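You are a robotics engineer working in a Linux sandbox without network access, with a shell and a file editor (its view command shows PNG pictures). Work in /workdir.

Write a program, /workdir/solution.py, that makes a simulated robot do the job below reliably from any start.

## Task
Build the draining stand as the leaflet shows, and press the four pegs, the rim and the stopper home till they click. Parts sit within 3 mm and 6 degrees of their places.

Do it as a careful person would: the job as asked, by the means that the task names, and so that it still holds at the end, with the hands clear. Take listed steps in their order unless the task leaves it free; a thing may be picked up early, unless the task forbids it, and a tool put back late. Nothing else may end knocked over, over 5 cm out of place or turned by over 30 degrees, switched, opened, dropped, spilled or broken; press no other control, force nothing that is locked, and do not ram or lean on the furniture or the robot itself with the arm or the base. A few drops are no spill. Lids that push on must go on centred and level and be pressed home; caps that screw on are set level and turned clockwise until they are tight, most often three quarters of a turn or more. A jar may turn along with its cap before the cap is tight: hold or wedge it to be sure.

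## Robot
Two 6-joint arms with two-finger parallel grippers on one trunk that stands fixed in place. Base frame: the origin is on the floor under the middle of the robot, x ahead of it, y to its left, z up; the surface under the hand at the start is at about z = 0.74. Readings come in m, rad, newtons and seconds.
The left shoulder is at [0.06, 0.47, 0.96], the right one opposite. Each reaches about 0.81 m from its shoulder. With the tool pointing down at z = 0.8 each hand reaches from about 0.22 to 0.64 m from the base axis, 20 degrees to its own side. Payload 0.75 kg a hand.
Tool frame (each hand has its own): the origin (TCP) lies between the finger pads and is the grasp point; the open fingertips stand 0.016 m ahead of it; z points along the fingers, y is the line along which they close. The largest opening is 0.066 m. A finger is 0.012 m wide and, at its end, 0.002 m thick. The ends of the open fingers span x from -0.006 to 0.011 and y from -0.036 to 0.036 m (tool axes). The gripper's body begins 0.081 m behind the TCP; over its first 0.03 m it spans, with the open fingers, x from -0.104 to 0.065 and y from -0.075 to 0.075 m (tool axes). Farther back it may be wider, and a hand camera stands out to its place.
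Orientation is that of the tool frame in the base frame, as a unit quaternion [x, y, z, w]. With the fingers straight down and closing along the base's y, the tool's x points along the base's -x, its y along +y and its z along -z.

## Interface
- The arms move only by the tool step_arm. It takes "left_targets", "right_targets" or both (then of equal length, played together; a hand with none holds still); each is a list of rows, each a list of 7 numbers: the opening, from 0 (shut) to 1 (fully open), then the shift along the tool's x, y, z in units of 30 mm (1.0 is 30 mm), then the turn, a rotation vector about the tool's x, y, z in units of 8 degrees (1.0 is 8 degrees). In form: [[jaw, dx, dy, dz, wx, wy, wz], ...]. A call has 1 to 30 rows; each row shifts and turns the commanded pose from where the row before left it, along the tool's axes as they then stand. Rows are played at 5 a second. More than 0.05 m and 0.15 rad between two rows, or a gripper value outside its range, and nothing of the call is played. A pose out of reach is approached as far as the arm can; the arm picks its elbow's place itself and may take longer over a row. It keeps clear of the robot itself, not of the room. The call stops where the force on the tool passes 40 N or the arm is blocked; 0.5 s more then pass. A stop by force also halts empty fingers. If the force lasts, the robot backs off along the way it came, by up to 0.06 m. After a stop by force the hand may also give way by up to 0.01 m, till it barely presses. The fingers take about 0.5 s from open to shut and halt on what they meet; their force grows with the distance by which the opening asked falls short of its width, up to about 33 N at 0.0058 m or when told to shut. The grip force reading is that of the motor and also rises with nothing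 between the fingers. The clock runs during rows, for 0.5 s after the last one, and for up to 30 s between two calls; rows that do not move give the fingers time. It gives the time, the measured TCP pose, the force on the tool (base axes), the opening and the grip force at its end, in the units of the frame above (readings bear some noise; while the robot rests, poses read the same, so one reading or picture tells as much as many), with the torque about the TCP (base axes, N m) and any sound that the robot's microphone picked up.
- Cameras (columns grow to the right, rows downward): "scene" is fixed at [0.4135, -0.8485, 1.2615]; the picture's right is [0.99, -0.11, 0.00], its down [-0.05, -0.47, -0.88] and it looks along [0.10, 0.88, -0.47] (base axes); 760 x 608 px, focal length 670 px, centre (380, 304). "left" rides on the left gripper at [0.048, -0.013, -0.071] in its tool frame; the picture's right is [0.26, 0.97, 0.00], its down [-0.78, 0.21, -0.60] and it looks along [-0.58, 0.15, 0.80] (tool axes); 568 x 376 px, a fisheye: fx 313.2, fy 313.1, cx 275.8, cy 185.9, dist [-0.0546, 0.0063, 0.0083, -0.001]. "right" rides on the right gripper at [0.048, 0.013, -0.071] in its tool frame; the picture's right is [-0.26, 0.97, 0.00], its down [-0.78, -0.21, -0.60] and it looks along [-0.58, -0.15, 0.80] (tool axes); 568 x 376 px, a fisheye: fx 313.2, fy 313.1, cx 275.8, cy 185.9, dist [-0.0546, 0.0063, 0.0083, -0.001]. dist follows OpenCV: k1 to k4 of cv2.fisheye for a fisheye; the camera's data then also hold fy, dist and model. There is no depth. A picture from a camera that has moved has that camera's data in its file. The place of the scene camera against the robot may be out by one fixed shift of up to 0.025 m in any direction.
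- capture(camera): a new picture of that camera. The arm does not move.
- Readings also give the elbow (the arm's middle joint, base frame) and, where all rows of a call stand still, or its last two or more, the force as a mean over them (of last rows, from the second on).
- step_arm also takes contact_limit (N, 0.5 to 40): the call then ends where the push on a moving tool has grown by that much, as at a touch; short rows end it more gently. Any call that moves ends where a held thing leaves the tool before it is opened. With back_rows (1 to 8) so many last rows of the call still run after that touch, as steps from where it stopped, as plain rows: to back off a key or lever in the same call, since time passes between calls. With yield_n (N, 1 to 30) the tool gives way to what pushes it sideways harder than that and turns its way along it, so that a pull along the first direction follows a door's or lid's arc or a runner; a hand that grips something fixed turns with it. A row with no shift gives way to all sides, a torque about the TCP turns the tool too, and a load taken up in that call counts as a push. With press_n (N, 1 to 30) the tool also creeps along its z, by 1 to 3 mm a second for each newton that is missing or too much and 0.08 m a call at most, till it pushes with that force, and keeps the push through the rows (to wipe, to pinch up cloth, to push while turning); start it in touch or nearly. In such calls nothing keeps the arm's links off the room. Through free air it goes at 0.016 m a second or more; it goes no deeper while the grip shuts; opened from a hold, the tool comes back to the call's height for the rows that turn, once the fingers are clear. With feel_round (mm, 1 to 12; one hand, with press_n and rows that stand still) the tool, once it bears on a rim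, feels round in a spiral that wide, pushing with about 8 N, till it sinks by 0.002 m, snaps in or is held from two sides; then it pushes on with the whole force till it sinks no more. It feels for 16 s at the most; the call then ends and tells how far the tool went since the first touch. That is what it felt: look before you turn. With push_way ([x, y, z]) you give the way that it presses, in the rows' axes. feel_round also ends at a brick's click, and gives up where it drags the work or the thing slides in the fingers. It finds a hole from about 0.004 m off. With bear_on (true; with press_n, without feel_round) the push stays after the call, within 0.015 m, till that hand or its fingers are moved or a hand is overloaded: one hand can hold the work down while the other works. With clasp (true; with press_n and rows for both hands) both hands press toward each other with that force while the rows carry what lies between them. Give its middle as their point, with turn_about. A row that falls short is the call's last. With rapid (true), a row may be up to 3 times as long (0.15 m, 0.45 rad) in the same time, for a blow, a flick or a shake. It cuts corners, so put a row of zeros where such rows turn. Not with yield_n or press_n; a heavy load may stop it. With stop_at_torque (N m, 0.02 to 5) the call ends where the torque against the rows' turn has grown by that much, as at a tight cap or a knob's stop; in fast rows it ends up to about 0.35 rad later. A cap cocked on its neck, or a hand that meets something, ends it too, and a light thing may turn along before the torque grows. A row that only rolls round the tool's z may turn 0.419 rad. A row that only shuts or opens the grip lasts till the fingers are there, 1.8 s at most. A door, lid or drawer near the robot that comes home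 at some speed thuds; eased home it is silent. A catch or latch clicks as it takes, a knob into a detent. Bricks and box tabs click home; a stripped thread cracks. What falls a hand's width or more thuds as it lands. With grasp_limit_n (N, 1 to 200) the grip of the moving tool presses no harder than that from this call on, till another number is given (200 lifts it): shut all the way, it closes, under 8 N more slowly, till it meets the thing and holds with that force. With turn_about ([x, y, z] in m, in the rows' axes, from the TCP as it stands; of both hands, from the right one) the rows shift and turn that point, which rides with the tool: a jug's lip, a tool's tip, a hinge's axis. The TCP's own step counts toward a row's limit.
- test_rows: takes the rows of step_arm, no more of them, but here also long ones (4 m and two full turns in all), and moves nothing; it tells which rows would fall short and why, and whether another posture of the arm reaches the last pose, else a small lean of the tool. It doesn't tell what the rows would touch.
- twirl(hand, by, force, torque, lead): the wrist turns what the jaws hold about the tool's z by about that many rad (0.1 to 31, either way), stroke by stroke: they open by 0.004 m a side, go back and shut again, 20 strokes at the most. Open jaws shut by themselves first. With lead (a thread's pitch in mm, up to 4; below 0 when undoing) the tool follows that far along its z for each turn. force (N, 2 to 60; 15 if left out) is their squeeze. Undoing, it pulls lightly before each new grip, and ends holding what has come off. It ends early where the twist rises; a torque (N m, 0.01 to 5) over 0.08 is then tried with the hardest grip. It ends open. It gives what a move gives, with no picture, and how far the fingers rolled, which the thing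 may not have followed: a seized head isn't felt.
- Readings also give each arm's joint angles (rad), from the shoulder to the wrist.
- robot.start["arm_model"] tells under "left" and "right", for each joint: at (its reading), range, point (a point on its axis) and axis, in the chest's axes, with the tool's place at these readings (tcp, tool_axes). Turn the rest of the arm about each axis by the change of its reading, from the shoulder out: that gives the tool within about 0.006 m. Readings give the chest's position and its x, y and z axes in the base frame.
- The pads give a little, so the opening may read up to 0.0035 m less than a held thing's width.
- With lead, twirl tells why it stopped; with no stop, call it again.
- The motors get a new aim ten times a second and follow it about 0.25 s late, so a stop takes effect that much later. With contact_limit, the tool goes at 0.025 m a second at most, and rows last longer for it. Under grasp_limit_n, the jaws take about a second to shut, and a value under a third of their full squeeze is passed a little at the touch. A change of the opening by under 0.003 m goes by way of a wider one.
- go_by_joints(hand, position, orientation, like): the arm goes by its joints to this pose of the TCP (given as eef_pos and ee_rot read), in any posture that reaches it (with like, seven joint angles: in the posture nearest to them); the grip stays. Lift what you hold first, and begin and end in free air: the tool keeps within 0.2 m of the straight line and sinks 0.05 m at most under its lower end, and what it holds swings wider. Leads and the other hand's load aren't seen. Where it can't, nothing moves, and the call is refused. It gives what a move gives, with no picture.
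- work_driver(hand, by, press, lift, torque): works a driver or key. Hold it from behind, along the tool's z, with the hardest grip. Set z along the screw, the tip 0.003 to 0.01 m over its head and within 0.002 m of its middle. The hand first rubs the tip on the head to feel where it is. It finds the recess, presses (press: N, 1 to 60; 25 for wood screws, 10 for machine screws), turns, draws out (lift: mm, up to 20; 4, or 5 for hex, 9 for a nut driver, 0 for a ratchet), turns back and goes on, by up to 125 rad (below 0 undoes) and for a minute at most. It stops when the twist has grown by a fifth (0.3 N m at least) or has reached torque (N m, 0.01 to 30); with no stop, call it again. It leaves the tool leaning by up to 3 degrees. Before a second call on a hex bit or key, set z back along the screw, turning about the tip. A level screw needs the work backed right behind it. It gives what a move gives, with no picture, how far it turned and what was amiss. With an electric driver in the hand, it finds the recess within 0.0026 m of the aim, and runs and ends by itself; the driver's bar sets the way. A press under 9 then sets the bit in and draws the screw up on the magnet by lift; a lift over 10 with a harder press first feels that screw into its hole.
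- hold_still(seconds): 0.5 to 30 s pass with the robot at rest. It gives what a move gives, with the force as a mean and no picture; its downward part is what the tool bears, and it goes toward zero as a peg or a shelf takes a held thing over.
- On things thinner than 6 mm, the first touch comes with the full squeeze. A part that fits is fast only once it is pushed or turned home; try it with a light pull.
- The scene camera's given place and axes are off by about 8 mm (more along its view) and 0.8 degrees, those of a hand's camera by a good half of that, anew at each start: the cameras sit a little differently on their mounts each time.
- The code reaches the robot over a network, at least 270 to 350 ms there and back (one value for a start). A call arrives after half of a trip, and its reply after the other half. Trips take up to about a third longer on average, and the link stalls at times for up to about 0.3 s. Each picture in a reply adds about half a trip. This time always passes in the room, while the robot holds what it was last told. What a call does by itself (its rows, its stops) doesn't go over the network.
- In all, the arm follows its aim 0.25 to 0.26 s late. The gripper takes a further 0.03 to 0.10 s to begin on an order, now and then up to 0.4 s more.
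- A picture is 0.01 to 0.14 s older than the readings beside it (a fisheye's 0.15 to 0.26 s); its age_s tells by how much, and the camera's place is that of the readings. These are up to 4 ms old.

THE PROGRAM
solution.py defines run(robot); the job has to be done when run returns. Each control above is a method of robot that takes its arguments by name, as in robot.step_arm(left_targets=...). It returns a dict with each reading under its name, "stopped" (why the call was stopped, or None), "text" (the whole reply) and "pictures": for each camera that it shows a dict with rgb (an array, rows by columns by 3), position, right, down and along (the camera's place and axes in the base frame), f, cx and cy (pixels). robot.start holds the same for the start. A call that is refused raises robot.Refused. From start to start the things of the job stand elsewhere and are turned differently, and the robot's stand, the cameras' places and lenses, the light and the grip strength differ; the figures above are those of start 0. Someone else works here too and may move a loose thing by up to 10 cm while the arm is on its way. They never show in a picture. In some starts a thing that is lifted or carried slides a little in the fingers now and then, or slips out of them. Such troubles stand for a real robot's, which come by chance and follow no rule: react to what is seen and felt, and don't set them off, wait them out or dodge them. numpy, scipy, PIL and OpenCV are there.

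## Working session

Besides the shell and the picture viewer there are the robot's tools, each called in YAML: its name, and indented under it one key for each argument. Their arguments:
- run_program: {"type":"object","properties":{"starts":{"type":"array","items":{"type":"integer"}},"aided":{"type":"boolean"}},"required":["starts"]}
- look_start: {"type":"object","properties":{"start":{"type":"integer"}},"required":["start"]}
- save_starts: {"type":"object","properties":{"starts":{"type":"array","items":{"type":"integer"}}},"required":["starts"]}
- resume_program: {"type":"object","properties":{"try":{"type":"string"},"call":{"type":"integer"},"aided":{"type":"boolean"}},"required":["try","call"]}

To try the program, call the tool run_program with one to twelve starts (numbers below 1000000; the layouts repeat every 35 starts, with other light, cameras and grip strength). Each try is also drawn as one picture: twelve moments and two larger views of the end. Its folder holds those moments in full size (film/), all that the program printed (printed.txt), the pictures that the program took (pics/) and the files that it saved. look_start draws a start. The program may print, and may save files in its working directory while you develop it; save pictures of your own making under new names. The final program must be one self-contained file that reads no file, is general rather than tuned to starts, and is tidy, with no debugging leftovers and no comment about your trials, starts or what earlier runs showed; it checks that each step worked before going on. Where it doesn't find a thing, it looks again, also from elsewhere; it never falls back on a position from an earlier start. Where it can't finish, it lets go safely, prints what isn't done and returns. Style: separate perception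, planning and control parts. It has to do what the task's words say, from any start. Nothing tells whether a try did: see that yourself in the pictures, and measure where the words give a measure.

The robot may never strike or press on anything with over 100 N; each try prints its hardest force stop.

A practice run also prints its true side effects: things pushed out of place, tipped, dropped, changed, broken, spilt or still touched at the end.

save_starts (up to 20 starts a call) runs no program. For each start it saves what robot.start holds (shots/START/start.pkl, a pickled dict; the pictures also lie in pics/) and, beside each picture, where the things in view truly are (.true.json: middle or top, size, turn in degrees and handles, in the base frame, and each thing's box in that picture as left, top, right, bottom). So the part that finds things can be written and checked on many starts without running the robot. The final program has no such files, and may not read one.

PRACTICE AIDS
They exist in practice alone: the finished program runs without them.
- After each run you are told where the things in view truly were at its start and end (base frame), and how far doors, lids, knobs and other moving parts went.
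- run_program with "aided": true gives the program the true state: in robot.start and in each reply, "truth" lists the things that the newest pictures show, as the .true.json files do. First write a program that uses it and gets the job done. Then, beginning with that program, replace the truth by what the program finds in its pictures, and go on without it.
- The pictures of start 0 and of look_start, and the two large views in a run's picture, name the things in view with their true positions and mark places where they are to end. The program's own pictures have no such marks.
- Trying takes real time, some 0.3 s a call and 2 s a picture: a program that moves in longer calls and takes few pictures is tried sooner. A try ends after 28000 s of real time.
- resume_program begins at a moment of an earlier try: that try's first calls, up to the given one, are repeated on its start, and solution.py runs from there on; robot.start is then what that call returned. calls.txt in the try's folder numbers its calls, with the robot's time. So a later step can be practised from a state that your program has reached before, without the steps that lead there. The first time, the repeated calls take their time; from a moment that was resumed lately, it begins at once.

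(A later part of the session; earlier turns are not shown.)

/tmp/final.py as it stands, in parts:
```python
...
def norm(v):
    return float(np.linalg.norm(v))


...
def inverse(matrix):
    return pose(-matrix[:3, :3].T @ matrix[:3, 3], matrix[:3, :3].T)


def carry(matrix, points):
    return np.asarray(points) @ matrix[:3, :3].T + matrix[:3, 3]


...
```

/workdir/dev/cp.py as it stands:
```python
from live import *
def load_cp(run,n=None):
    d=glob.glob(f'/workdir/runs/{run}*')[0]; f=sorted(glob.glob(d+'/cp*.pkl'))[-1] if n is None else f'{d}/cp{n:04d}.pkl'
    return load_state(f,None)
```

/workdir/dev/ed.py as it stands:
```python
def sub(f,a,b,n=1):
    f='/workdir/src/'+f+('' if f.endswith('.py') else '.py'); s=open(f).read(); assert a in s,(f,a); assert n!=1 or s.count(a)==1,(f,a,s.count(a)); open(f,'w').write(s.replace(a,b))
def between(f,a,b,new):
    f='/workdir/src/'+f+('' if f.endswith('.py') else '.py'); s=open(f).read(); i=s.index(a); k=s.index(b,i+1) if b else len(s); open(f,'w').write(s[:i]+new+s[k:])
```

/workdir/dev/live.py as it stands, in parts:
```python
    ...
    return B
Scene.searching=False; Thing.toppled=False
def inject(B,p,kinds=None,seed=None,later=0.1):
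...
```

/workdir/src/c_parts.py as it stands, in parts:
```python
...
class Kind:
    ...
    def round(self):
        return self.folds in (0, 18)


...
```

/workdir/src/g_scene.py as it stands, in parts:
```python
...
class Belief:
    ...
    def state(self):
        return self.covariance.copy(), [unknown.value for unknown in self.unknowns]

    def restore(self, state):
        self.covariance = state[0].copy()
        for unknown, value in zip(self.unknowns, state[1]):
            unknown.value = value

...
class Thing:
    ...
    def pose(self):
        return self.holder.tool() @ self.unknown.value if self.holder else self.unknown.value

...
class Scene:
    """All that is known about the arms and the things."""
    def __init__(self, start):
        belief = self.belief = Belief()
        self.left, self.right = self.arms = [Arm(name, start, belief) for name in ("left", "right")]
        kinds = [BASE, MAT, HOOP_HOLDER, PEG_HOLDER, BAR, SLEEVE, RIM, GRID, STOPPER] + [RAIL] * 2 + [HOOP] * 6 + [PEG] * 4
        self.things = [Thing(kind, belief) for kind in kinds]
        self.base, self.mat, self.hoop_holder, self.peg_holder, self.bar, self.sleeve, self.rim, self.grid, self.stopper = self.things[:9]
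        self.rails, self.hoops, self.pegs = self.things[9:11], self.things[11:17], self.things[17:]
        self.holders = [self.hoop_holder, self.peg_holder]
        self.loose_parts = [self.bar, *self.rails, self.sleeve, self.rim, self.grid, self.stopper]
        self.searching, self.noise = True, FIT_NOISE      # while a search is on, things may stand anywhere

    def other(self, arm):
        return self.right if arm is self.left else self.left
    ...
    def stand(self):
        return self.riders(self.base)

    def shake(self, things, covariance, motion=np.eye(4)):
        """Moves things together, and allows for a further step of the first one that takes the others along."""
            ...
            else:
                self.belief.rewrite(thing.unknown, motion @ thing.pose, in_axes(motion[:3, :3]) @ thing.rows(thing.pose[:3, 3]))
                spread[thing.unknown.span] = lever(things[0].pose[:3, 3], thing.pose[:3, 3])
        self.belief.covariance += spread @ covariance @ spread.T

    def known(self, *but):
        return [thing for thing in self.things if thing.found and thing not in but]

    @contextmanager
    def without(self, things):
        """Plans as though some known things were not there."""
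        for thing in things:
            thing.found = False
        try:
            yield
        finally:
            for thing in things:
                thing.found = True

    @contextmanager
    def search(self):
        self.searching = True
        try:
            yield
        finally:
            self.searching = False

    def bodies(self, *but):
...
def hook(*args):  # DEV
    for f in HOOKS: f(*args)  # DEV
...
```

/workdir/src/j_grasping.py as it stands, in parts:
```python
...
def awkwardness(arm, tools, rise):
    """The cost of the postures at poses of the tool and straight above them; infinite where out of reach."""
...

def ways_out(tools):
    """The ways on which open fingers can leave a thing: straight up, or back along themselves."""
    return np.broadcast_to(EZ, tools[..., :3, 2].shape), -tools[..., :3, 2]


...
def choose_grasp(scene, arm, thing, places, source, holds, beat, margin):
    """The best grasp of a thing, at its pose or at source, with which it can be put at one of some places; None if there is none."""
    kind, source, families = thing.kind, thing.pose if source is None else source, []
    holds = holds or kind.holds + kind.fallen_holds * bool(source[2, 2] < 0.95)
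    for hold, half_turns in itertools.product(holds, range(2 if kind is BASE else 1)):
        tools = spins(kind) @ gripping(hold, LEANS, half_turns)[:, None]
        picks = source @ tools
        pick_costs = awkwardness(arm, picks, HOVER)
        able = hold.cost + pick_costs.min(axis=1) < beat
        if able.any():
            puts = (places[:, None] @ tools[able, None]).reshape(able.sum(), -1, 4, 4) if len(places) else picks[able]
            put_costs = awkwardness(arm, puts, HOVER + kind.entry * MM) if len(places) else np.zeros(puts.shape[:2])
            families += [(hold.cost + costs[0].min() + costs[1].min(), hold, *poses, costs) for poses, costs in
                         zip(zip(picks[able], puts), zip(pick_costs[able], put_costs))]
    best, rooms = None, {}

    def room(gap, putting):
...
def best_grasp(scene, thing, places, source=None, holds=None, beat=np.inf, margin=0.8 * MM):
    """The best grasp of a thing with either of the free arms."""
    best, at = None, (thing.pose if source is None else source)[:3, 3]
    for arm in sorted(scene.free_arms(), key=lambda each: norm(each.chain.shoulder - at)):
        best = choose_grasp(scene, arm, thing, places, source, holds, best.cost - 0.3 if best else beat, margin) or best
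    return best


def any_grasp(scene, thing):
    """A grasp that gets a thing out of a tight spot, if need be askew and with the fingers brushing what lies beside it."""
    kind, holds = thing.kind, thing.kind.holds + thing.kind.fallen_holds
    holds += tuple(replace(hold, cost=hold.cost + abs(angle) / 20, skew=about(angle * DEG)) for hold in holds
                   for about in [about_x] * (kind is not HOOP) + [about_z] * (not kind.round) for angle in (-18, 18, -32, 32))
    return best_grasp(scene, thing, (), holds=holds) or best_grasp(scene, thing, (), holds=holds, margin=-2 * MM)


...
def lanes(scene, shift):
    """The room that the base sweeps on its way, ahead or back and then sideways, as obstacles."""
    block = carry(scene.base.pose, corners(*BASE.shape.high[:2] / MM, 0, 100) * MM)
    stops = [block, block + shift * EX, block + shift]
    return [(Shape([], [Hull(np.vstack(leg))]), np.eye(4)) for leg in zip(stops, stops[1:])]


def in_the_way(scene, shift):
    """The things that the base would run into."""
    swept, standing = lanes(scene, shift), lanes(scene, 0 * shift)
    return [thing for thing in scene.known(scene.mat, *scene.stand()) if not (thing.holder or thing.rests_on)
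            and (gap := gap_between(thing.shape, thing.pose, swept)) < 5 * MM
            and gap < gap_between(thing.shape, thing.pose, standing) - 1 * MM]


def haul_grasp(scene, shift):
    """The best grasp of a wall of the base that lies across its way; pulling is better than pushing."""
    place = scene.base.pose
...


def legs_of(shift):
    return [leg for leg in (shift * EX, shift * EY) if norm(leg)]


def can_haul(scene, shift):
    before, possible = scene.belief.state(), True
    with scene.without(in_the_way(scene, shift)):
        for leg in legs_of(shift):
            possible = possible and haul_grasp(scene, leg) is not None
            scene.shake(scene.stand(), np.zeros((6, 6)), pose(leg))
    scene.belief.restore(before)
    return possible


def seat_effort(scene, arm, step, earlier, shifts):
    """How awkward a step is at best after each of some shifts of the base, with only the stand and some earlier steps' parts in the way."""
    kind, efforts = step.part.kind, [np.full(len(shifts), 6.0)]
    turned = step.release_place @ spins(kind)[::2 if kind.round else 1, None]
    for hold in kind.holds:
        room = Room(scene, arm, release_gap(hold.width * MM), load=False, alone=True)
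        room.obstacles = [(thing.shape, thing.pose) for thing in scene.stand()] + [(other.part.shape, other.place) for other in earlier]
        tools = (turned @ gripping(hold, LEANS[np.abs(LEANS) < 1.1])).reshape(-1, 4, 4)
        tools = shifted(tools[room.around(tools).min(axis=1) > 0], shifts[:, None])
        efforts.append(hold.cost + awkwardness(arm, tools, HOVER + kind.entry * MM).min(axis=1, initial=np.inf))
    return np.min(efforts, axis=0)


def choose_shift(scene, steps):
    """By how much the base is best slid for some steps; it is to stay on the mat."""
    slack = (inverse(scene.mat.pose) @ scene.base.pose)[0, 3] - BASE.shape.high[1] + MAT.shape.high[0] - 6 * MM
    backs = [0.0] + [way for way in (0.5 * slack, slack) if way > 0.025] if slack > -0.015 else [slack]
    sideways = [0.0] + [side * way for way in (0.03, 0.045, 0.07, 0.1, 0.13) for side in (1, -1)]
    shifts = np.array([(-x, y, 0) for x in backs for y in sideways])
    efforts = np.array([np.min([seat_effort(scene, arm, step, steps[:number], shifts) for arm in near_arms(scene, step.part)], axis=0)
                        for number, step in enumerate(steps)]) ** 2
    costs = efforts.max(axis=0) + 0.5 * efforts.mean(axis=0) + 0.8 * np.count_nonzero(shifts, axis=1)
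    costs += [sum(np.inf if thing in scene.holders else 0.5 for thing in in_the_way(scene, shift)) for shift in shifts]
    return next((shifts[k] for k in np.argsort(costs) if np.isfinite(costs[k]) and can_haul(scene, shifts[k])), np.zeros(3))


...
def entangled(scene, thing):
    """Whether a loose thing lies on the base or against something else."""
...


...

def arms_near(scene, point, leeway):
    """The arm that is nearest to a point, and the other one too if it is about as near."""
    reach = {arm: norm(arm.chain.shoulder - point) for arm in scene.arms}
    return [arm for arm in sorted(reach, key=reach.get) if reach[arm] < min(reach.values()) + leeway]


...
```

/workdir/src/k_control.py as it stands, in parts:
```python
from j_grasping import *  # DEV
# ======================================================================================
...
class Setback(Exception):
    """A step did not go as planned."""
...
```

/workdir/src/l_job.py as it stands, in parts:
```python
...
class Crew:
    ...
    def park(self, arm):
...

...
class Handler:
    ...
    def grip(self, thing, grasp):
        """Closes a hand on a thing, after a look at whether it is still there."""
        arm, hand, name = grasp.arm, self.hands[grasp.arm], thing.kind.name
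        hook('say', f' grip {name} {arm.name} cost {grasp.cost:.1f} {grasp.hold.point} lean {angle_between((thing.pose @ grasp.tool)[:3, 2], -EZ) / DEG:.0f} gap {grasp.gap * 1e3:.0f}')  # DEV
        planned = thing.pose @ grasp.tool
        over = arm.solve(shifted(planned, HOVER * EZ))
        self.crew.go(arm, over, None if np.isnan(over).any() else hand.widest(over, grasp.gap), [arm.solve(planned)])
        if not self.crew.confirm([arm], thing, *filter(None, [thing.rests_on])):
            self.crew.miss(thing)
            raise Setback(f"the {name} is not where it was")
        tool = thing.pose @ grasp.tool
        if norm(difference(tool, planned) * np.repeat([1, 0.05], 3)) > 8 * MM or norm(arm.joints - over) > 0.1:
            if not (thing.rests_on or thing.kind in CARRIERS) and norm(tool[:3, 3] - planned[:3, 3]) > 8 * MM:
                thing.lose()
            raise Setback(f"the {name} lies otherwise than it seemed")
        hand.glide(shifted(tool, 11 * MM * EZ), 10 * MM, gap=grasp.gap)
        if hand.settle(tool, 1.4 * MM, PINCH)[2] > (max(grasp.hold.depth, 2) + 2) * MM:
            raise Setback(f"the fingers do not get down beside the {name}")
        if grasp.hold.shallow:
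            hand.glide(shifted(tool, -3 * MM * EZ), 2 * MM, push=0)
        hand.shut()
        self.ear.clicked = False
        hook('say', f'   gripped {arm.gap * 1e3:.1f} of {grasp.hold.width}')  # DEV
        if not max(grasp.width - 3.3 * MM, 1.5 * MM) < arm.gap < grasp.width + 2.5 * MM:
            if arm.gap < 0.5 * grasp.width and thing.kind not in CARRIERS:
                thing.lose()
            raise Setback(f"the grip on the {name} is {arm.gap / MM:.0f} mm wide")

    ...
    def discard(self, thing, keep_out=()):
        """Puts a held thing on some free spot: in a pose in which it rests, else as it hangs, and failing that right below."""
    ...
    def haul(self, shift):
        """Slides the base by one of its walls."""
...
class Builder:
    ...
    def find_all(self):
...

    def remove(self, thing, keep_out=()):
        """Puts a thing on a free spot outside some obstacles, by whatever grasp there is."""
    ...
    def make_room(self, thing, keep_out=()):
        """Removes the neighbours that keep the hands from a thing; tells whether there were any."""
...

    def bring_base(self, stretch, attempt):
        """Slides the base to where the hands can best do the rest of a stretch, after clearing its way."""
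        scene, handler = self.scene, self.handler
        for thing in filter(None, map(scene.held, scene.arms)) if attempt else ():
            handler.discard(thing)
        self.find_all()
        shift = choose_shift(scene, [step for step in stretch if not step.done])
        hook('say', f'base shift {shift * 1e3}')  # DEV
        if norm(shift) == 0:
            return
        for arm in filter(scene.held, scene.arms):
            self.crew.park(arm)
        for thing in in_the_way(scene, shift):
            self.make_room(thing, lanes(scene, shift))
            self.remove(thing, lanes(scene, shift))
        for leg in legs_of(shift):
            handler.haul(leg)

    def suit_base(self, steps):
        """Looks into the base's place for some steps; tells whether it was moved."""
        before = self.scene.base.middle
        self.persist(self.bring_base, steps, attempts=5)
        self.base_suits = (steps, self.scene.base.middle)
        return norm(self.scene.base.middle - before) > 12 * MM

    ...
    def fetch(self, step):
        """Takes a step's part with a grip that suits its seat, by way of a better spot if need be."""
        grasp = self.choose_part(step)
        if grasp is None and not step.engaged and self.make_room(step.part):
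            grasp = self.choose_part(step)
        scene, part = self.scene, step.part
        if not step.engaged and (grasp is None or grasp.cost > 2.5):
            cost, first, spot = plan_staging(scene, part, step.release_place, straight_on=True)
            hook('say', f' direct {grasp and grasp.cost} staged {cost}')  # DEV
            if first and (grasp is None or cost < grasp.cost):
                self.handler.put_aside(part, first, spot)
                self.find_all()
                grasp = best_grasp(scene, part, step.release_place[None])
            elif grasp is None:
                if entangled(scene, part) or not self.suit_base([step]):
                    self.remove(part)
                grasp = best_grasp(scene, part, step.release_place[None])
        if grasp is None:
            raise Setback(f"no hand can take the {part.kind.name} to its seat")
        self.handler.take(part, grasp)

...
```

```bash
cd /workdir/dev; cat > e1.py <<'E'
from ed import *
sub('g_scene','''        self.searching, self.noise = True, FIT_NOISE      # while a search is on, things may stand anywhere
''','''        self.searching, self.noise = True, FIT_NOISE      # while a search is on, things may stand anywhere
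        self.failed_grips = []                            # poses of the tool at which a grip has not worked
''')
sub('g_scene','''    @contextmanager
    def search(self):''','''    @contextmanager
    def base_shifted(self, shift):
        """Plans as though the base had been slid."""
        before = self.belief.state()
        self.shake(self.stand(), np.zeros((6, 6)), pose(shift))
        try:
            yield
        finally:
            self.belief.restore(before)

    @contextmanager
    def search(self):''')
sub('j_grasping','''def ways_out(tools):''','''def misgivings(scene, tools):
    """The cost of gripping again about where and how a grip has failed."""
    return sum(1.5 * (np.linalg.norm(tools[..., :3, 3] - failed[:3, 3], axis=-1) < 12 * MM)
               * (np.minimum(np.abs(tools[..., :3, 1] @ failed[:3, 1]), tools[..., :3, 2] @ failed[:3, 2]) > np.cos(25 * DEG))
               for failed in scene.failed_grips)


def ways_out(tools):''')
sub('j_grasping','pick_costs = awkwardness(arm, picks, HOVER)\n','pick_costs = awkwardness(arm, picks, HOVER) + misgivings(scene, picks)\n')
between('j_grasping','def can_haul(','def seat_effort(','''def can_haul(scene, shift):
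    done = np.zeros(3)
    with scene.without(in_the_way(scene, shift)):
        for leg in legs_of(shift):
            with scene.base_shifted(done):
                if haul_grasp(scene, leg) is None:
                    return False
            done = done + leg
    return True


def leeway(scene):
    """How far the base can be slid back and ahead on the mat."""
    return MAT.shape.high[0] - BASE.shape.high[1] - 6 * MM + (inverse(scene.mat.pose) @ scene.base.pose)[0, 3] * np.array([1, -1])


def shift_away_from(scene, thing):
    """The least shift of the base after which a hand can get at a thing that lies beside it; zero if there is none."""
    back, ahead = leeway(scene)
    shifts = [way * axis for axis, room in ((-EX, back), (EX, ahead), (EY, 1), (-EY, 1)) for way in {min(room, 0.04), min(room, 0.1)} if way > 0.02]
    inside = np.all(np.abs(carry(inverse(scene.base.pose), thing.middle)[:2]) < BASE.shape.high[:2])
    for shift in () if inside else sorted(shifts, key=norm):
        if not {thing, *scene.holders} & set(in_the_way(scene, shift)) and can_haul(scene, shift):
            with scene.base_shifted(shift):
                if best_grasp(scene, thing, (), beat=4):
                    return shift
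    return np.zeros(3)


''')
sub('j_grasping','''    slack = (inverse(scene.mat.pose) @ scene.base.pose)[0, 3] - BASE.shape.high[1] + MAT.shape.high[0] - 6 * MM
''','''    slack = leeway(scene)[0]
''')
sub('j_grasping','def arms_near(scene, point, leeway):','def arms_near(scene, point, margin):')
sub('j_grasping','min(reach.values()) + leeway]','min(reach.values()) + margin]')
sub('l_job','''            raise Setback(f"the fingers do not get down beside the {name}")''','''            self.scene.failed_grips.append(tool)
            raise Setback(f"the fingers do not get down beside the {name}")''')
sub('l_job','''            if arm.gap < 0.5 * grasp.width and thing.kind not in CARRIERS:''','''            self.scene.failed_grips.append(tool)
            if arm.gap < 0.5 * grasp.width and thing.kind not in CARRIERS:''')
between('l_job','    def bring_base(','    def suit_base(','''    def slide_base(self, shift):
        """Clears the base's way and slides it."""
        scene = self.scene
        hook('say', f'base shift {shift * 1e3}')  # DEV
        if norm(shift) == 0:
            return
        for arm in filter(scene.held, scene.arms):
            self.crew.park(arm)
        for thing in in_the_way(scene, shift):
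            self.make_room(thing, lanes(scene, shift))
            self.remove(thing, lanes(scene, shift))
        for leg in legs_of(shift):
            self.handler.haul(leg)

    def dig_out(self, thing):
        """Puts a thing on another spot; if the stand hinders the hands, the base is slid away first."""
        if best_grasp(self.scene, thing, (), beat=4) is None:
            self.slide_base(shift_away_from(self.scene, thing))
        self.remove(thing, [(thing.shape, thing.pose)])

    def bring_base(self, stretch, attempt):
        """Slides the base to where the hands can best do the rest of a stretch."""
        for thing in filter(None, map(self.scene.held, self.scene.arms)) if attempt else ():
            self.handler.discard(thing)
        self.find_all()
        self.slide_base(choose_shift(self.scene, [step for step in stretch if not step.done]))

''')
sub('l_job','''                if entangled(scene, part) or not self.suit_base([step]):
                    self.remove(part)''','''                if entangled(scene, part) or not self.suit_base([step]):
                    self.dig_out(part)''')
sub('../dev/live','Scene.searching=False;','Scene.failed_grips=[]; Scene.searching=False;')
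E
python e1.py; grep -n "checkpoint\|no hand can get\|GIVEN" ../runs/024_start181/say.txt | cut -c1-100 | head -40; grep -n "checkpoint\|not get down\|GIVEN" ../runs/024_start175/say.txt | cut -c1-100 | head -40
```

```text
9:34 == checkpoint grid real 232 cpu 32
28:78 == checkpoint sleeve real 356 cpu 43
59:166 SETBACK no hand can get at the sleeve
62:166 SETBACK no hand can get at the sleeve
63:166 == checkpoint sleeve real 712 cpu 108
64:166 GIVEN UP
65:168 == checkpoint stopper real 730 cpu 108
86:212 == checkpoint peg bar real 871 cpu 122
107:256 == checkpoint peg real 1000 cpu 133
136:321 == checkpoint peg real 1297 cpu 172
166:383 == checkpoint peg real 1612 cpu 228
205:617 == checkpoint peg real 2403 cpu 361
206:617 GIVEN UP
207:619 == checkpoint peg real 2411 cpu 361
222:641 == checkpoint  real 2501 cpu 368
9:34 == checkpoint grid real 154 cpu 27
23:54 == checkpoint sleeve real 224 cpu 31
66:132 == checkpoint rim real 559 cpu 75
106:194 == checkpoint stopper real 772 cpu 92
128:240 == checkpoint peg bar real 905 cpu 104
160:291 == checkpoint peg real 1137 cpu 127
174:322 SETBACK the fingers do not get down beside the peg
181:329 SETBACK the fingers do not get down beside the peg
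188:336 SETBACK the fingers do not get down beside the peg
195:343 SETBACK the fingers do not get down beside the peg
202:350 SETBACK the fingers do not get down beside the peg
210:357 SETBACK the fingers do not get down beside the peg
216:364 SETBACK the fingers do not get down beside the peg
220:369 == checkpoint peg real 1768 cpu 236
221:369 GIVEN UP
222:373 == checkpoint peg real 1782 cpu 236
243:418 == checkpoint peg real 2012 cpu 249
258:438 == checkpoint peg real 2143 cpu 256
298:534 == checkpoint  real 2482 cpu 310
```

```bash
cd /workdir/dev; cat > t18.py <<'E'
from cp import *
for run,n,kind in (('024_start181',166,SLEEVE),('024_start175',369,PEG),('024_start180',153,HOOP)):
    B=load_cp(run,n); S=B.scene
    for t in [t for t in S.things if t.kind is kind and not t.rests_on and t.found]:
        t0=time.time(); g=best_grasp(S,t,(),beat=4); a=any_grasp(S,t)
        sh=shift_away_from(S,t); print(run,np.round(t.middle*1e3),np.round(t.pose[:3,2],2),'base',np.round(S.base.middle*1e3),g and g.cost,a and a.cost,sh*1e3,time.time()-t0)
        with S.base_shifted(sh):
            g=best_grasp(S,t,()); print('  after',g and (g.cost,g.hold.point))
        for k in range(4):
            g=best_grasp(S,t,())
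            if g: tl=t.pose@g.tool; print('   ',g.arm.name,round(g.cost,2),g.hold.point,np.round(tl[:3,2],2),g.gap); S.failed_grips=S.failed_grips+[tl]
E
python t18.py | cut -c1-300
```

```text
024_start181 [614. -43. 768.] [0.01 1.   0.01] base [476. 106. 762.] None None [0. 0. 0.] 2.9471182823181152
  after None
024_start175 [565.   3. 758.] [-0.3   0.95  0.01] base [443.  70. 762.] None 1.6061834072142895 [0. 0. 0.] 3.849921703338623
  after None
024_start180 [637.   1. 756.] [ 0.95  0.03 -0.31] base [481.  25. 762.] None 3.3373549325512704 [0. 0. 0.] 1.4301986694335938
  after None
024_start180 [692.  50. 772.] [-0.18  0.84 -0.52] base [481.  25. 762.] None None [0. 0. 0.] 1.455366611480713
  after None
```

```bash
cd /workdir/dev; cat > t18.py <<'E'
from cp import *
for run,n,kind in (('024_start181',166,SLEEVE),('024_start175',369,PEG),('024_start180',153,HOOP)):
    B=load_cp(run,n); S=B.scene
    for t in [t for t in S.things if t.kind is kind and not t.rests_on and t.found]:
        print(run,np.round(t.middle*1e3),leeway(S))
        with S.without(S.stand()):
            g=best_grasp(S,t,()); a=any_grasp(S,t); print(' no stand',g and (g.cost,g.hold.point),a and (a.cost,a.hold.point))
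        with S.without([x for x in S.known() if x not in (t,S.mat)]):
            g=best_grasp(S,t,()); a=any_grasp(S,t); print(' nothing',g and (g.cost,g.hold.point),a and (a.cost,a.hold.point))
        for sh in [(-.04,0,0),(-.09,0,0),(0,.04,0),(0,-.04,0),(0,.1,0),(0,-.1,0)]:
            sh=np.array(sh); w=in_the_way(S,sh); c=can_haul(S,sh)
            with S.base_shifted(sh): g=best_grasp(S,t,()); a=any_grasp(S,t)
            print('  ',sh,[x.kind.name for x in w],c,g and round(g.cost,1),a and round(a.cost,1))
E
python t18.py | cut -c1-300
```

```text
024_start181 [614. -43. 768.] [0.1  0.01]
 no stand None None
 nothing None (np.float64(3.145895176085463), (0, 0, 13))
   [-0.04  0.    0.  ] ['peg bar'] True None None
   [-0.09  0.    0.  ] ['peg bar', 'stopper'] True None None
   [0.   0.04 0.  ] ['hoop holder', 'rail'] True None None
   [ 0.   -0.04  0.  ] ['peg holder'] True None None
   [0.  0.1 0. ] ['hoop holder', 'rail'] False None None
   [ 0.  -0.1  0. ] ['peg holder', 'rim'] True None None
024_start175 [565.   3. 758.] [0.01 0.1 ]
 no stand (np.float64(1.2927980912022417), (0, 0, 74)) (np.float64(1.2927980912022417), (0, 0, 74))
 nothing (np.float64(1.2927980912022417), (0, 0, 74)) (np.float64(1.2927980912022417), (0, 0, 74))
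   [-0.04  0.    0.  ] [] True 1.3 1.3
   [-0.09  0.    0.  ] [] True 1.3 1.3
   [0.   0.04 0.  ] ['hoop holder', 'rail', 'rail', 'peg'] True None 2.7
   [ 0.   -0.04  0.  ] [] True None 2.2
   [0.  0.1 0. ] ['hoop holder', 'rail', 'rail', 'peg'] True None 3.3
   [ 0.  -0.1  0. ] [] True None 1.3
024_start180 [637.   1. 756.] [0.05 0.05]
 no stand None (np.float64(3.3373549325512704), (35, 0, 22))
 nothing None (np.float64(3.3373549325512704), (35, 0, 22))
   [-0.04  0.    0.  ] [] True None 3.3
   [-0.09  0.    0.  ] [] True None 3.3
   [0.   0.04 0.  ] ['hoop holder'] True None 3.3
   [ 0.   -0.04  0.  ] [] True None 3.3
   [0.  0.1 0. ] ['hoop holder'] True None 3.3
   [ 0.  -0.1  0. ] ['peg holder'] True None 3.3
024_start180 [692.  50. 772.] [0.05 0.05]
 no stand None None
 nothing None None
   [-0.04  0.    0.  ] [] True None None
   [-0.09  0.    0.  ] [] True None None
   [0.   0.04 0.  ] ['hoop holder'] True None None
   [ 0.   -0.04  0.  ] [] True None None
   [0.  0.1 0. ] ['hoop holder'] True None None
   [ 0.  -0.1  0. ] ['peg holder'] True None None
```

```bash
cd /workdir; cat src/a_geometry.py src/b_shapes.py
```

```text
import itertools
from contextlib import contextmanager
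from dataclasses import dataclass, field, replace
from functools import cached_property, lru_cache

import cv2
import numpy as np
from scipy import ndimage
from scipy.spatial import ConvexHull
from scipy.spatial.transform import Rotation

# ======================================================================================
# Geometry. Poses are 4 x 4 matrices in the base frame; lengths are in m, angles in rad.
# ======================================================================================

MM = 0.001
DEG = np.pi / 180
EX, EY, EZ = np.eye(3)


def unit(v):
    v = np.asarray(v, float)
    return v / np.maximum(np.linalg.norm(v, axis=-1, keepdims=True), 1e-12)


def norm(v):
    return float(np.linalg.norm(v))


def skew(v):
    return np.array([[0, -v[2], v[1]], [v[2], 0, -v[0]], [-v[1], v[0], 0]])


def turn(vector):
    """The rotation matrix of a rotation vector."""
    return cv2.Rodrigues(np.asarray(vector, float))[0]


def about_x(angle):
    return turn(EX * angle)


def about_y(angle):
    c, s, one, zero = np.cos(angle), np.sin(angle), np.ones_like(angle), np.zeros_like(angle)
    return np.stack([c, zero, s, zero, one, zero, -s, zero, c], axis=-1).reshape(np.shape(angle) + (3, 3))


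def about_z(angle):
    c, s, one, zero = np.cos(angle), np.sin(angle), np.ones_like(angle), np.zeros_like(angle)
    return np.stack([c, -s, zero, s, c, zero, zero, zero, one], axis=-1).reshape(np.shape(angle) + (3, 3))


def turn_of(rotation):
    """The rotation vector of a rotation matrix."""
    return Rotation.from_matrix(rotation).as_rotvec()


def turn_between(a, b):
    """The smallest rotation that takes direction a to direction b."""
    a, b = unit(a), unit(b)
    axis = np.cross(a, b)
    if norm(axis) < 1e-9:
        axis = np.cross(a, EX if abs(a[0]) < 0.9 else EY)
    return turn(unit(axis) * np.arctan2(norm(np.cross(a, b)), a @ b))


def pose(position=(0, 0, 0), rotation=np.eye(3)):
    """One pose or, from many positions or rotations, many."""
    matrix = np.zeros(np.broadcast_shapes(np.shape(position)[:-1], np.shape(rotation)[:-2]) + (4, 4))
    matrix[..., :3, :3], matrix[..., :3, 3], matrix[..., 3, 3] = rotation, position, 1
    return matrix


def flat_pose(x, y, z, yaw=0.0):
    return pose((x, y, z), turn(EZ * yaw))


def inverse(matrix):
    return pose(-matrix[:3, :3].T @ matrix[:3, 3], matrix[:3, :3].T)


def carry(matrix, points):
    return np.asarray(points) @ matrix[:3, :3].T + matrix[:3, 3]


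def shifted(matrix, shift):
    return pose(matrix[..., :3, 3] + shift, matrix[..., :3, :3])


def nudged(matrix, step):
    """A pose shifted by step[:3] and turned about its own origin by step[3:] (outer axes)."""
    return pose(matrix[:3, 3] + step[:3], turn(step[3:]) @ matrix[:3, :3])


def difference(a, b):
    """The step that nudges pose b onto pose a."""
    return np.r_[a[:3, 3] - b[:3, 3], turn_of(a[:3, :3] @ b[:3, :3].T)]


def lever(origin, point):
    """Turns a step taken about one origin into the same motion taken about another point."""
    matrix = np.eye(6)
    matrix[:3, 3:] = -skew(point - origin)
    return matrix


def in_axes(rotation):
    """Turns a step given in some axes into the outer axes."""
    return np.kron(np.eye(2), rotation)


def scatter(shift, angle):
    """The covariance of a step from its standard deviations along and about the axes."""
    return np.diag(np.r_[np.broadcast_to(shift, 3), np.broadcast_to(angle, 3)] ** 2)


def ramp(value, low, high):
    return np.clip((value - low) / (high - low), 0, 1)


def yaw_of(matrix):
    return float(np.arctan2(matrix[1, 0], matrix[0, 0]))


def angle_between(a, b):
    return float(np.arccos(np.clip(unit(a) @ unit(b), -1, 1)))


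def wrap(angle, period=2 * np.pi):
    return (angle + period / 2) % period - period / 2
from a_geometry import *  # DEV
# ======================================================================================
# Shapes: the edges that a thing shows to a camera, and the room that it takes up.
# Their constructors take millimetres.
# ======================================================================================

GREEN, WOOD, BROWN, WHITE, BLACK, BLUE, STEEL = range(7)

# An outline parts a colour from any other, a crease a bright face from a darker one,
# a spot is the crease round one of the sleeve's perforations, and a seam is any change of shade.
OUTLINE, CREASE, SPOT, SEAM = range(4)


@dataclass
class Edges:
    """Samples of edges: place, tangent and the way to the side that has the colour (or is brighter)."""
    point: np.ndarray
    tangent: np.ndarray
    inward: np.ndarray
    colour: np.ndarray
    kind: np.ndarray
    weight: np.ndarray

    @staticmethod
    def of(point, tangent, inward, colour, kind, weight=1.0):
        n = len(point)
        return Edges(point, np.broadcast_to(tangent, (n, 3)), np.broadcast_to(inward, (n, 3)),
                     np.full(n, colour), np.full(n, kind), np.full(n, weight))

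    @staticmethod
    def join(pieces):
        return Edges(*(np.concatenate(column) for column in zip(*(vars(p).values() for p in pieces))))

    def __getitem__(self, chosen):
        return Edges(*(column[chosen] for column in vars(self).values()))

    def __len__(self):
        return len(self.point)


def circle(count, x=0, y=0):
    """A round plan for a sweep: points and their outward normals."""
    angle = (np.arange(count) + 0.5) * 2 * np.pi / count
    return np.tile([x * MM, y * MM, 0.0], (count, 1)), np.c_[np.cos(angle), np.sin(angle), np.zeros(count)]


def rectangle(half_x, half_y, spacing, radius=0.0, x=0, y=0):
    """A plan for a sweep: points round a rectangle with rounded corners and their outward normals."""
    points, normals = [], []
    for quarter in range(4):
        spin = turn(EZ * quarter * np.pi / 2)
        a, b = (half_x, half_y) if quarter % 2 == 0 else (half_y, half_x)
        count = max(5, int(2 * (b - radius) / spacing))
        side = [(a, t, 0) for t in ((np.arange(count) + 0.5) / count * 2 - 1) * (b - radius)]
        out = [EX] * count
        steps = int(np.ceil(2 * radius / spacing))
        for angle in (np.arange(steps) + 0.5) / max(steps, 1) * np.pi / 2:
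            out.append((np.cos(angle), np.sin(angle), 0))
            side.append((a - radius + radius * out[-1][0], b - radius + radius * out[-1][1], 0))
        points.append(np.array(side) @ spin.T)
        normals.append(np.array(out) @ spin.T)
    return (np.vstack(points) + (x, y, 0)) * MM, np.vstack(normals)


class Sweep:
    """A profile of (outward offset, height) corners, counter-clockwise, swept round a plan.

    Corners named in creases show even between two faces, the flatter one being the brighter.
    The outline is of the given kind and weight.
    """

    def __init__(self, plan, profile, colour, creases=None, outline=(OUTLINE, 1.0)):
        self.centre, self.outward = plan
        self.profile = np.array(profile, float) * MM
        self.colour, self.creases, self.outline = colour, creases or {}, outline
        self.tangent = np.cross(EZ, self.outward)
        self.rings = self.centre + self.profile[:, 0, None, None] * self.outward + self.profile[:, 1, None, None] * EZ
        step = unit(np.diff(self.profile, axis=0))
        self.along = step[:, 0, None, None] * self.outward + step[:, 1, None, None] * EZ
        self.normals = step[:, 1, None, None] * self.outward - step[:, 0, None, None] * EZ
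        self.convex = step[:-1, 0] * step[1:, 1] - step[:-1, 1] * step[1:, 0] > 0
        self.brighter_after = np.abs(step[1:, 0]) > np.abs(step[:-1, 0])
        self.round = bool(np.ptp(self.centre, axis=0).max() < 1e-9)

    def edges(self, eye):
        facing = np.sum(unit(eye - self.rings[:-1]) * self.normals, axis=2)
        pieces = []
        for k in np.flatnonzero(self.convex) + 1:
            ring, before, after = self.rings[k], facing[k - 1], facing[k]
            border = (before > 0) != (after > 0)
            if k in self.creases:
                shown = (before > 0.12) & (after > 0.12)
                if not self.outline or self.outline[0] == SEAM:
                    shown = (after if self.brighter_after[k - 1] else before) > 0.12
                    border &= ~shown
                bright = self.along[k] if self.brighter_after[k - 1] else -self.along[k - 1]
                pieces.append(Edges.of(ring[shown], self.tangent[shown], bright[shown], self.colour, CREASE, self.creases[k]))
            if self.outline:
                inward = -(self.normals[k - 1] + self.normals[k])
                pieces.append(Edges.of(ring[border], self.tangent[border], inward[border], self.colour, *self.outline))
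        return pieces + (self.flanks(eye) if self.round and self.outline else [])

    def flanks(self, eye):
        """The straight outlines of the outer walls of a round thing."""
        offset = eye - self.centre[0]
        bearing, distance = np.arctan2(offset[1], offset[0]), max(norm(offset[:2]), 1e-9)
        pieces = []
        for (r0, z0), (r1, z1) in zip(self.profile[:-1], self.profile[1:]):
            if z1 - z0 < 2.5 * MM:
                continue
            cosine = (r0 + (r1 - r0) * (offset[2] - z0) / (z1 - z0)) / distance
            if abs(cosine) > 0.98:
                continue
            count = max(2, int((z1 - z0) / (2 * MM)))
            t = ((np.arange(count) + 0.5) / count)[:, None]
            for side in (1, -1):
                out = turn(EZ * (bearing + side * np.arccos(cosine)))[:, 0]
                low, high = self.centre[0] + r0 * out + z0 * EZ, self.centre[0] + r1 * out + z1 * EZ
                pieces.append(Edges.of(low + t * (high - low), unit(high - low), -out, self.colour, *self.outline))
        return pieces


class Holes:
    """The mouths of dark holes, given by their middles, their axes and their radii."""

    def __init__(self, centres, axes, radii, colour, kind=CREASE, weight=1.0, count=14):
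        centres = np.array(centres, float)
        axes, radii = np.broadcast_to(axes, centres.shape), np.broadcast_to(radii, len(centres))
        outward = np.array([circle(count)[1] @ turn_between(EZ, axis).T for axis in axes])
        self.axis = np.repeat(axes, count, axis=0)
        ring = (centres[:, None] + radii[:, None, None] * outward).reshape(-1, 3) * MM
        outward = outward.reshape(-1, 3)
        self.all = Edges.of(ring, np.cross(self.axis, outward), outward, colour, kind, weight)

    def edges(self, eye):
        return [self.all[np.sum(unit(eye - self.all.point) * self.axis, axis=1) > 0.35]]


class Wire:
    """A round wire along a line of points."""

    def __init__(self, line, radius, colour):
        self.line, self.radius, self.colour = line * MM, radius * MM, colour
        self.tangent = unit(np.gradient(line, axis=0))

    def edges(self, eye):
        across = np.cross(self.tangent, unit(eye - self.line))
        clear = np.linalg.norm(across, axis=1) > 0.2
        across = unit(across[clear])
        return [Edges.of(self.line[clear] + side * self.radius * across, self.tangent[clear], -side * across,
                         self.colour, OUTLINE) for side in (1, -1)]


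class Block:
    """A solid box with its faces along the axes."""

    def __init__(self, half_x, half_y, low, high, x=0, y=0):
        self.low, self.high = np.array([x - half_x, y - half_y, low]) * MM, np.array([x + half_x, y + half_y, high]) * MM

    def cuts(self, eye, points, grown):
        """Which of the lines from the eye to the points pass through the solid."""
        way = points - eye
        way = np.where(np.abs(way) < 1e-9, 1e-9, way)
        a, b = (self.low - grown - eye) / way, (self.high + grown - eye) / way
        return np.maximum(np.minimum(a, b).max(axis=1), 0) < np.minimum(np.maximum(a, b).min(axis=1), 1)

    def distance(self, points):
        beyond = np.maximum(self.low - points, points - self.high)
        return np.linalg.norm(np.maximum(beyond, 0), axis=-1) + np.minimum(beyond.max(axis=-1), 0)


class Tube:
    """A solid tube, or with no bore a rod, along z."""

    def __init__(self, bore, radius, low, high, x=0, y=0):
        self.centre, self.bore, self.radius = np.array([x, y]) * MM, bore * MM, radius * MM
        self.low, self.high = np.array([x - radius, y - radius, low]) * MM, np.array([x + radius, y + radius, high]) * MM

    def cuts(self, eye, points, grown):
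        way = points - eye
        rise = np.where(np.abs(way[:, 2]) < 1e-9, 1e-9, way[:, 2])
        a, b = (self.low[2] - grown - eye[2]) / rise, (self.high[2] + grown - eye[2]) / rise
        first, last = np.maximum(np.minimum(a, b), 0), np.minimum(np.maximum(a, b), 1)
        start, flat = eye[:2] - self.centre, way[:, :2]
        nearest = np.clip(-(flat @ start) / np.maximum(np.sum(flat ** 2, axis=1), 1e-12), first, last)
        off = [np.linalg.norm(start + t[:, None] * flat, axis=1) for t in (nearest, first, last)]
        return (first < last) & (off[0] < self.radius + grown) & (np.maximum(off[1], off[2]) > self.bore - grown)

    def distance(self, points):
        off = np.linalg.norm(points[..., :2] - self.centre, axis=-1)
        across = np.maximum(off - self.radius, self.bore - off) if self.bore else off - self.radius
        along = np.maximum(self.low[2] - points[..., 2], points[..., 2] - self.high[2])
        return np.hypot(np.maximum(across, 0), np.maximum(along, 0)) + np.minimum(np.maximum(across, along), 0)


class Beads:
    """A row of solid balls."""

    def __init__(self, centres, radius):
        self.centres, self.radius = centres * MM, radius * MM
        self.low, self.high = self.centres.min(axis=0) - self.radius, self.centres.max(axis=0) + self.radius

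    def cuts(self, eye, points, grown):
        way, to_balls = points - eye, self.centres - eye
        length2 = np.sum(way ** 2, axis=1)[:, None]
        dots = way @ to_balls.T
        t = np.clip(dots / length2, 0, 1)
        gap2 = np.sum(to_balls ** 2, axis=1) - 2 * t * dots + t * t * length2
        return gap2.min(axis=1) < (self.radius + grown) ** 2

    def distance(self, points):
        gap2 = np.sum(points ** 2, axis=-1)[..., None] - 2 * points @ self.centres.T + np.sum(self.centres ** 2, axis=1)
        return np.sqrt(np.maximum(gap2.min(axis=-1), 0)) - self.radius


class Hull:
    """A convex solid, given by its corners in metres."""

    def __init__(self, corners):
        self.corners, self.low, self.high = corners, corners.min(axis=0), corners.max(axis=0)
        hull = ConvexHull(corners)
        self.triangles, self.planes = corners[hull.simplices], np.unique(hull.equations.round(6), axis=0)

    def cuts(self, eye, points, grown):
        normals = self.planes[:, :3]
        outside, rate = normals @ eye + self.planes[:, 3] - grown, (points - eye) @ normals.T
        t = -outside / np.where(np.abs(rate) < 1e-9, 1e-9, rate)
        return np.where(rate <= -1e-9, t, 0).max(axis=1).clip(0) < np.where(rate > -1e-9, t, 1).min(axis=1).clip(max=1)

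    def distance(self, points):
        beyond = np.linalg.norm(np.maximum(np.maximum(self.low - points, points - self.high), 0), axis=-1)
        faces = (points @ self.planes[:, :3].T + self.planes[:, 3]).max(axis=-1)
        return np.where(faces > 0, np.maximum(faces, beyond), faces)

    def surface(self, spacing):
        """The corners, and further points spread over the faces."""
        shares = np.array([(a, b, 24 - a - b) for a in range(25) for b in range(25 - a)]) / 24
        points, chosen = (shares @ self.triangles).reshape(-1, 3), [self.corners[0]]
        points = np.vstack([self.corners, points])
        gaps = np.full(len(points), np.inf)
        while gaps.max() > 0.7 * spacing:
            gaps = np.minimum(gaps, np.linalg.norm(points - chosen[-1], axis=1))
            chosen.append(points[len(chosen) if len(chosen) < len(self.corners) else np.argmax(gaps)])
        return np.array(chosen)


class Shape:
    """A thing in its own frame: the origin is in the middle of its foot, z is up."""

    def __init__(self, drawing, solids):
        self.drawing, self.solids = drawing, solids
        self.low, self.high = np.min([s.low for s in solids], axis=0), np.max([s.high for s in solids], axis=0)
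        self.middle, half = (self.low + self.high) / 2, (self.high - self.low) / 2
        self.size = norm(half)
        self.bounds = Block(*half[:2] / MM, self.low[2] / MM, self.high[2] / MM, *self.middle[:2] / MM)

    def edges(self, eye):
        """The edges that show from a point in the thing's frame."""
        found = Edges.join([piece for element in self.drawing for piece in element.edges(eye)])
        return found[~self.hides(eye, found.point + 1.5 * MM * unit(eye - found.point), -0.7 * MM)]

    def hides(self, eye, points, grown):
        hidden = np.zeros(len(points), bool)
        near = np.flatnonzero(self.bounds.cuts(eye, points, grown))
        if len(near):
            for solid in self.solids:
                hidden[near] |= solid.cuts(eye, points[near], grown)
        return hidden

    def distance(self, points):
        return np.min([solid.distance(points) for solid in self.solids], axis=0)

    def outward(self, points):
        return unit(np.stack([self.distance(points + 1e-4 * e) - self.distance(points - 1e-4 * e) for e in np.eye(3)], axis=1))

    @cached_property
    def skin(self):
        """Points spread over the thing's surface."""
        axes = [np.linspace(a, b, int((b - a) / (7 * MM)) + 2) for a, b in zip(self.low, self.high)]
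        points = np.array(list(itertools.product(*axes)))
        points = points[np.abs(self.distance(points)) < 4 * MM]
        for _ in range(2):
            points = points - self.outward(points) * self.distance(points)[:, None]
        return points

    @cached_property
    def colours(self):
        """Its colours; brown wood may pass for plain wood."""
        own = set(self.edges(np.ones(3)).colour)
        return own | {WOOD} if BROWN in own else own
```

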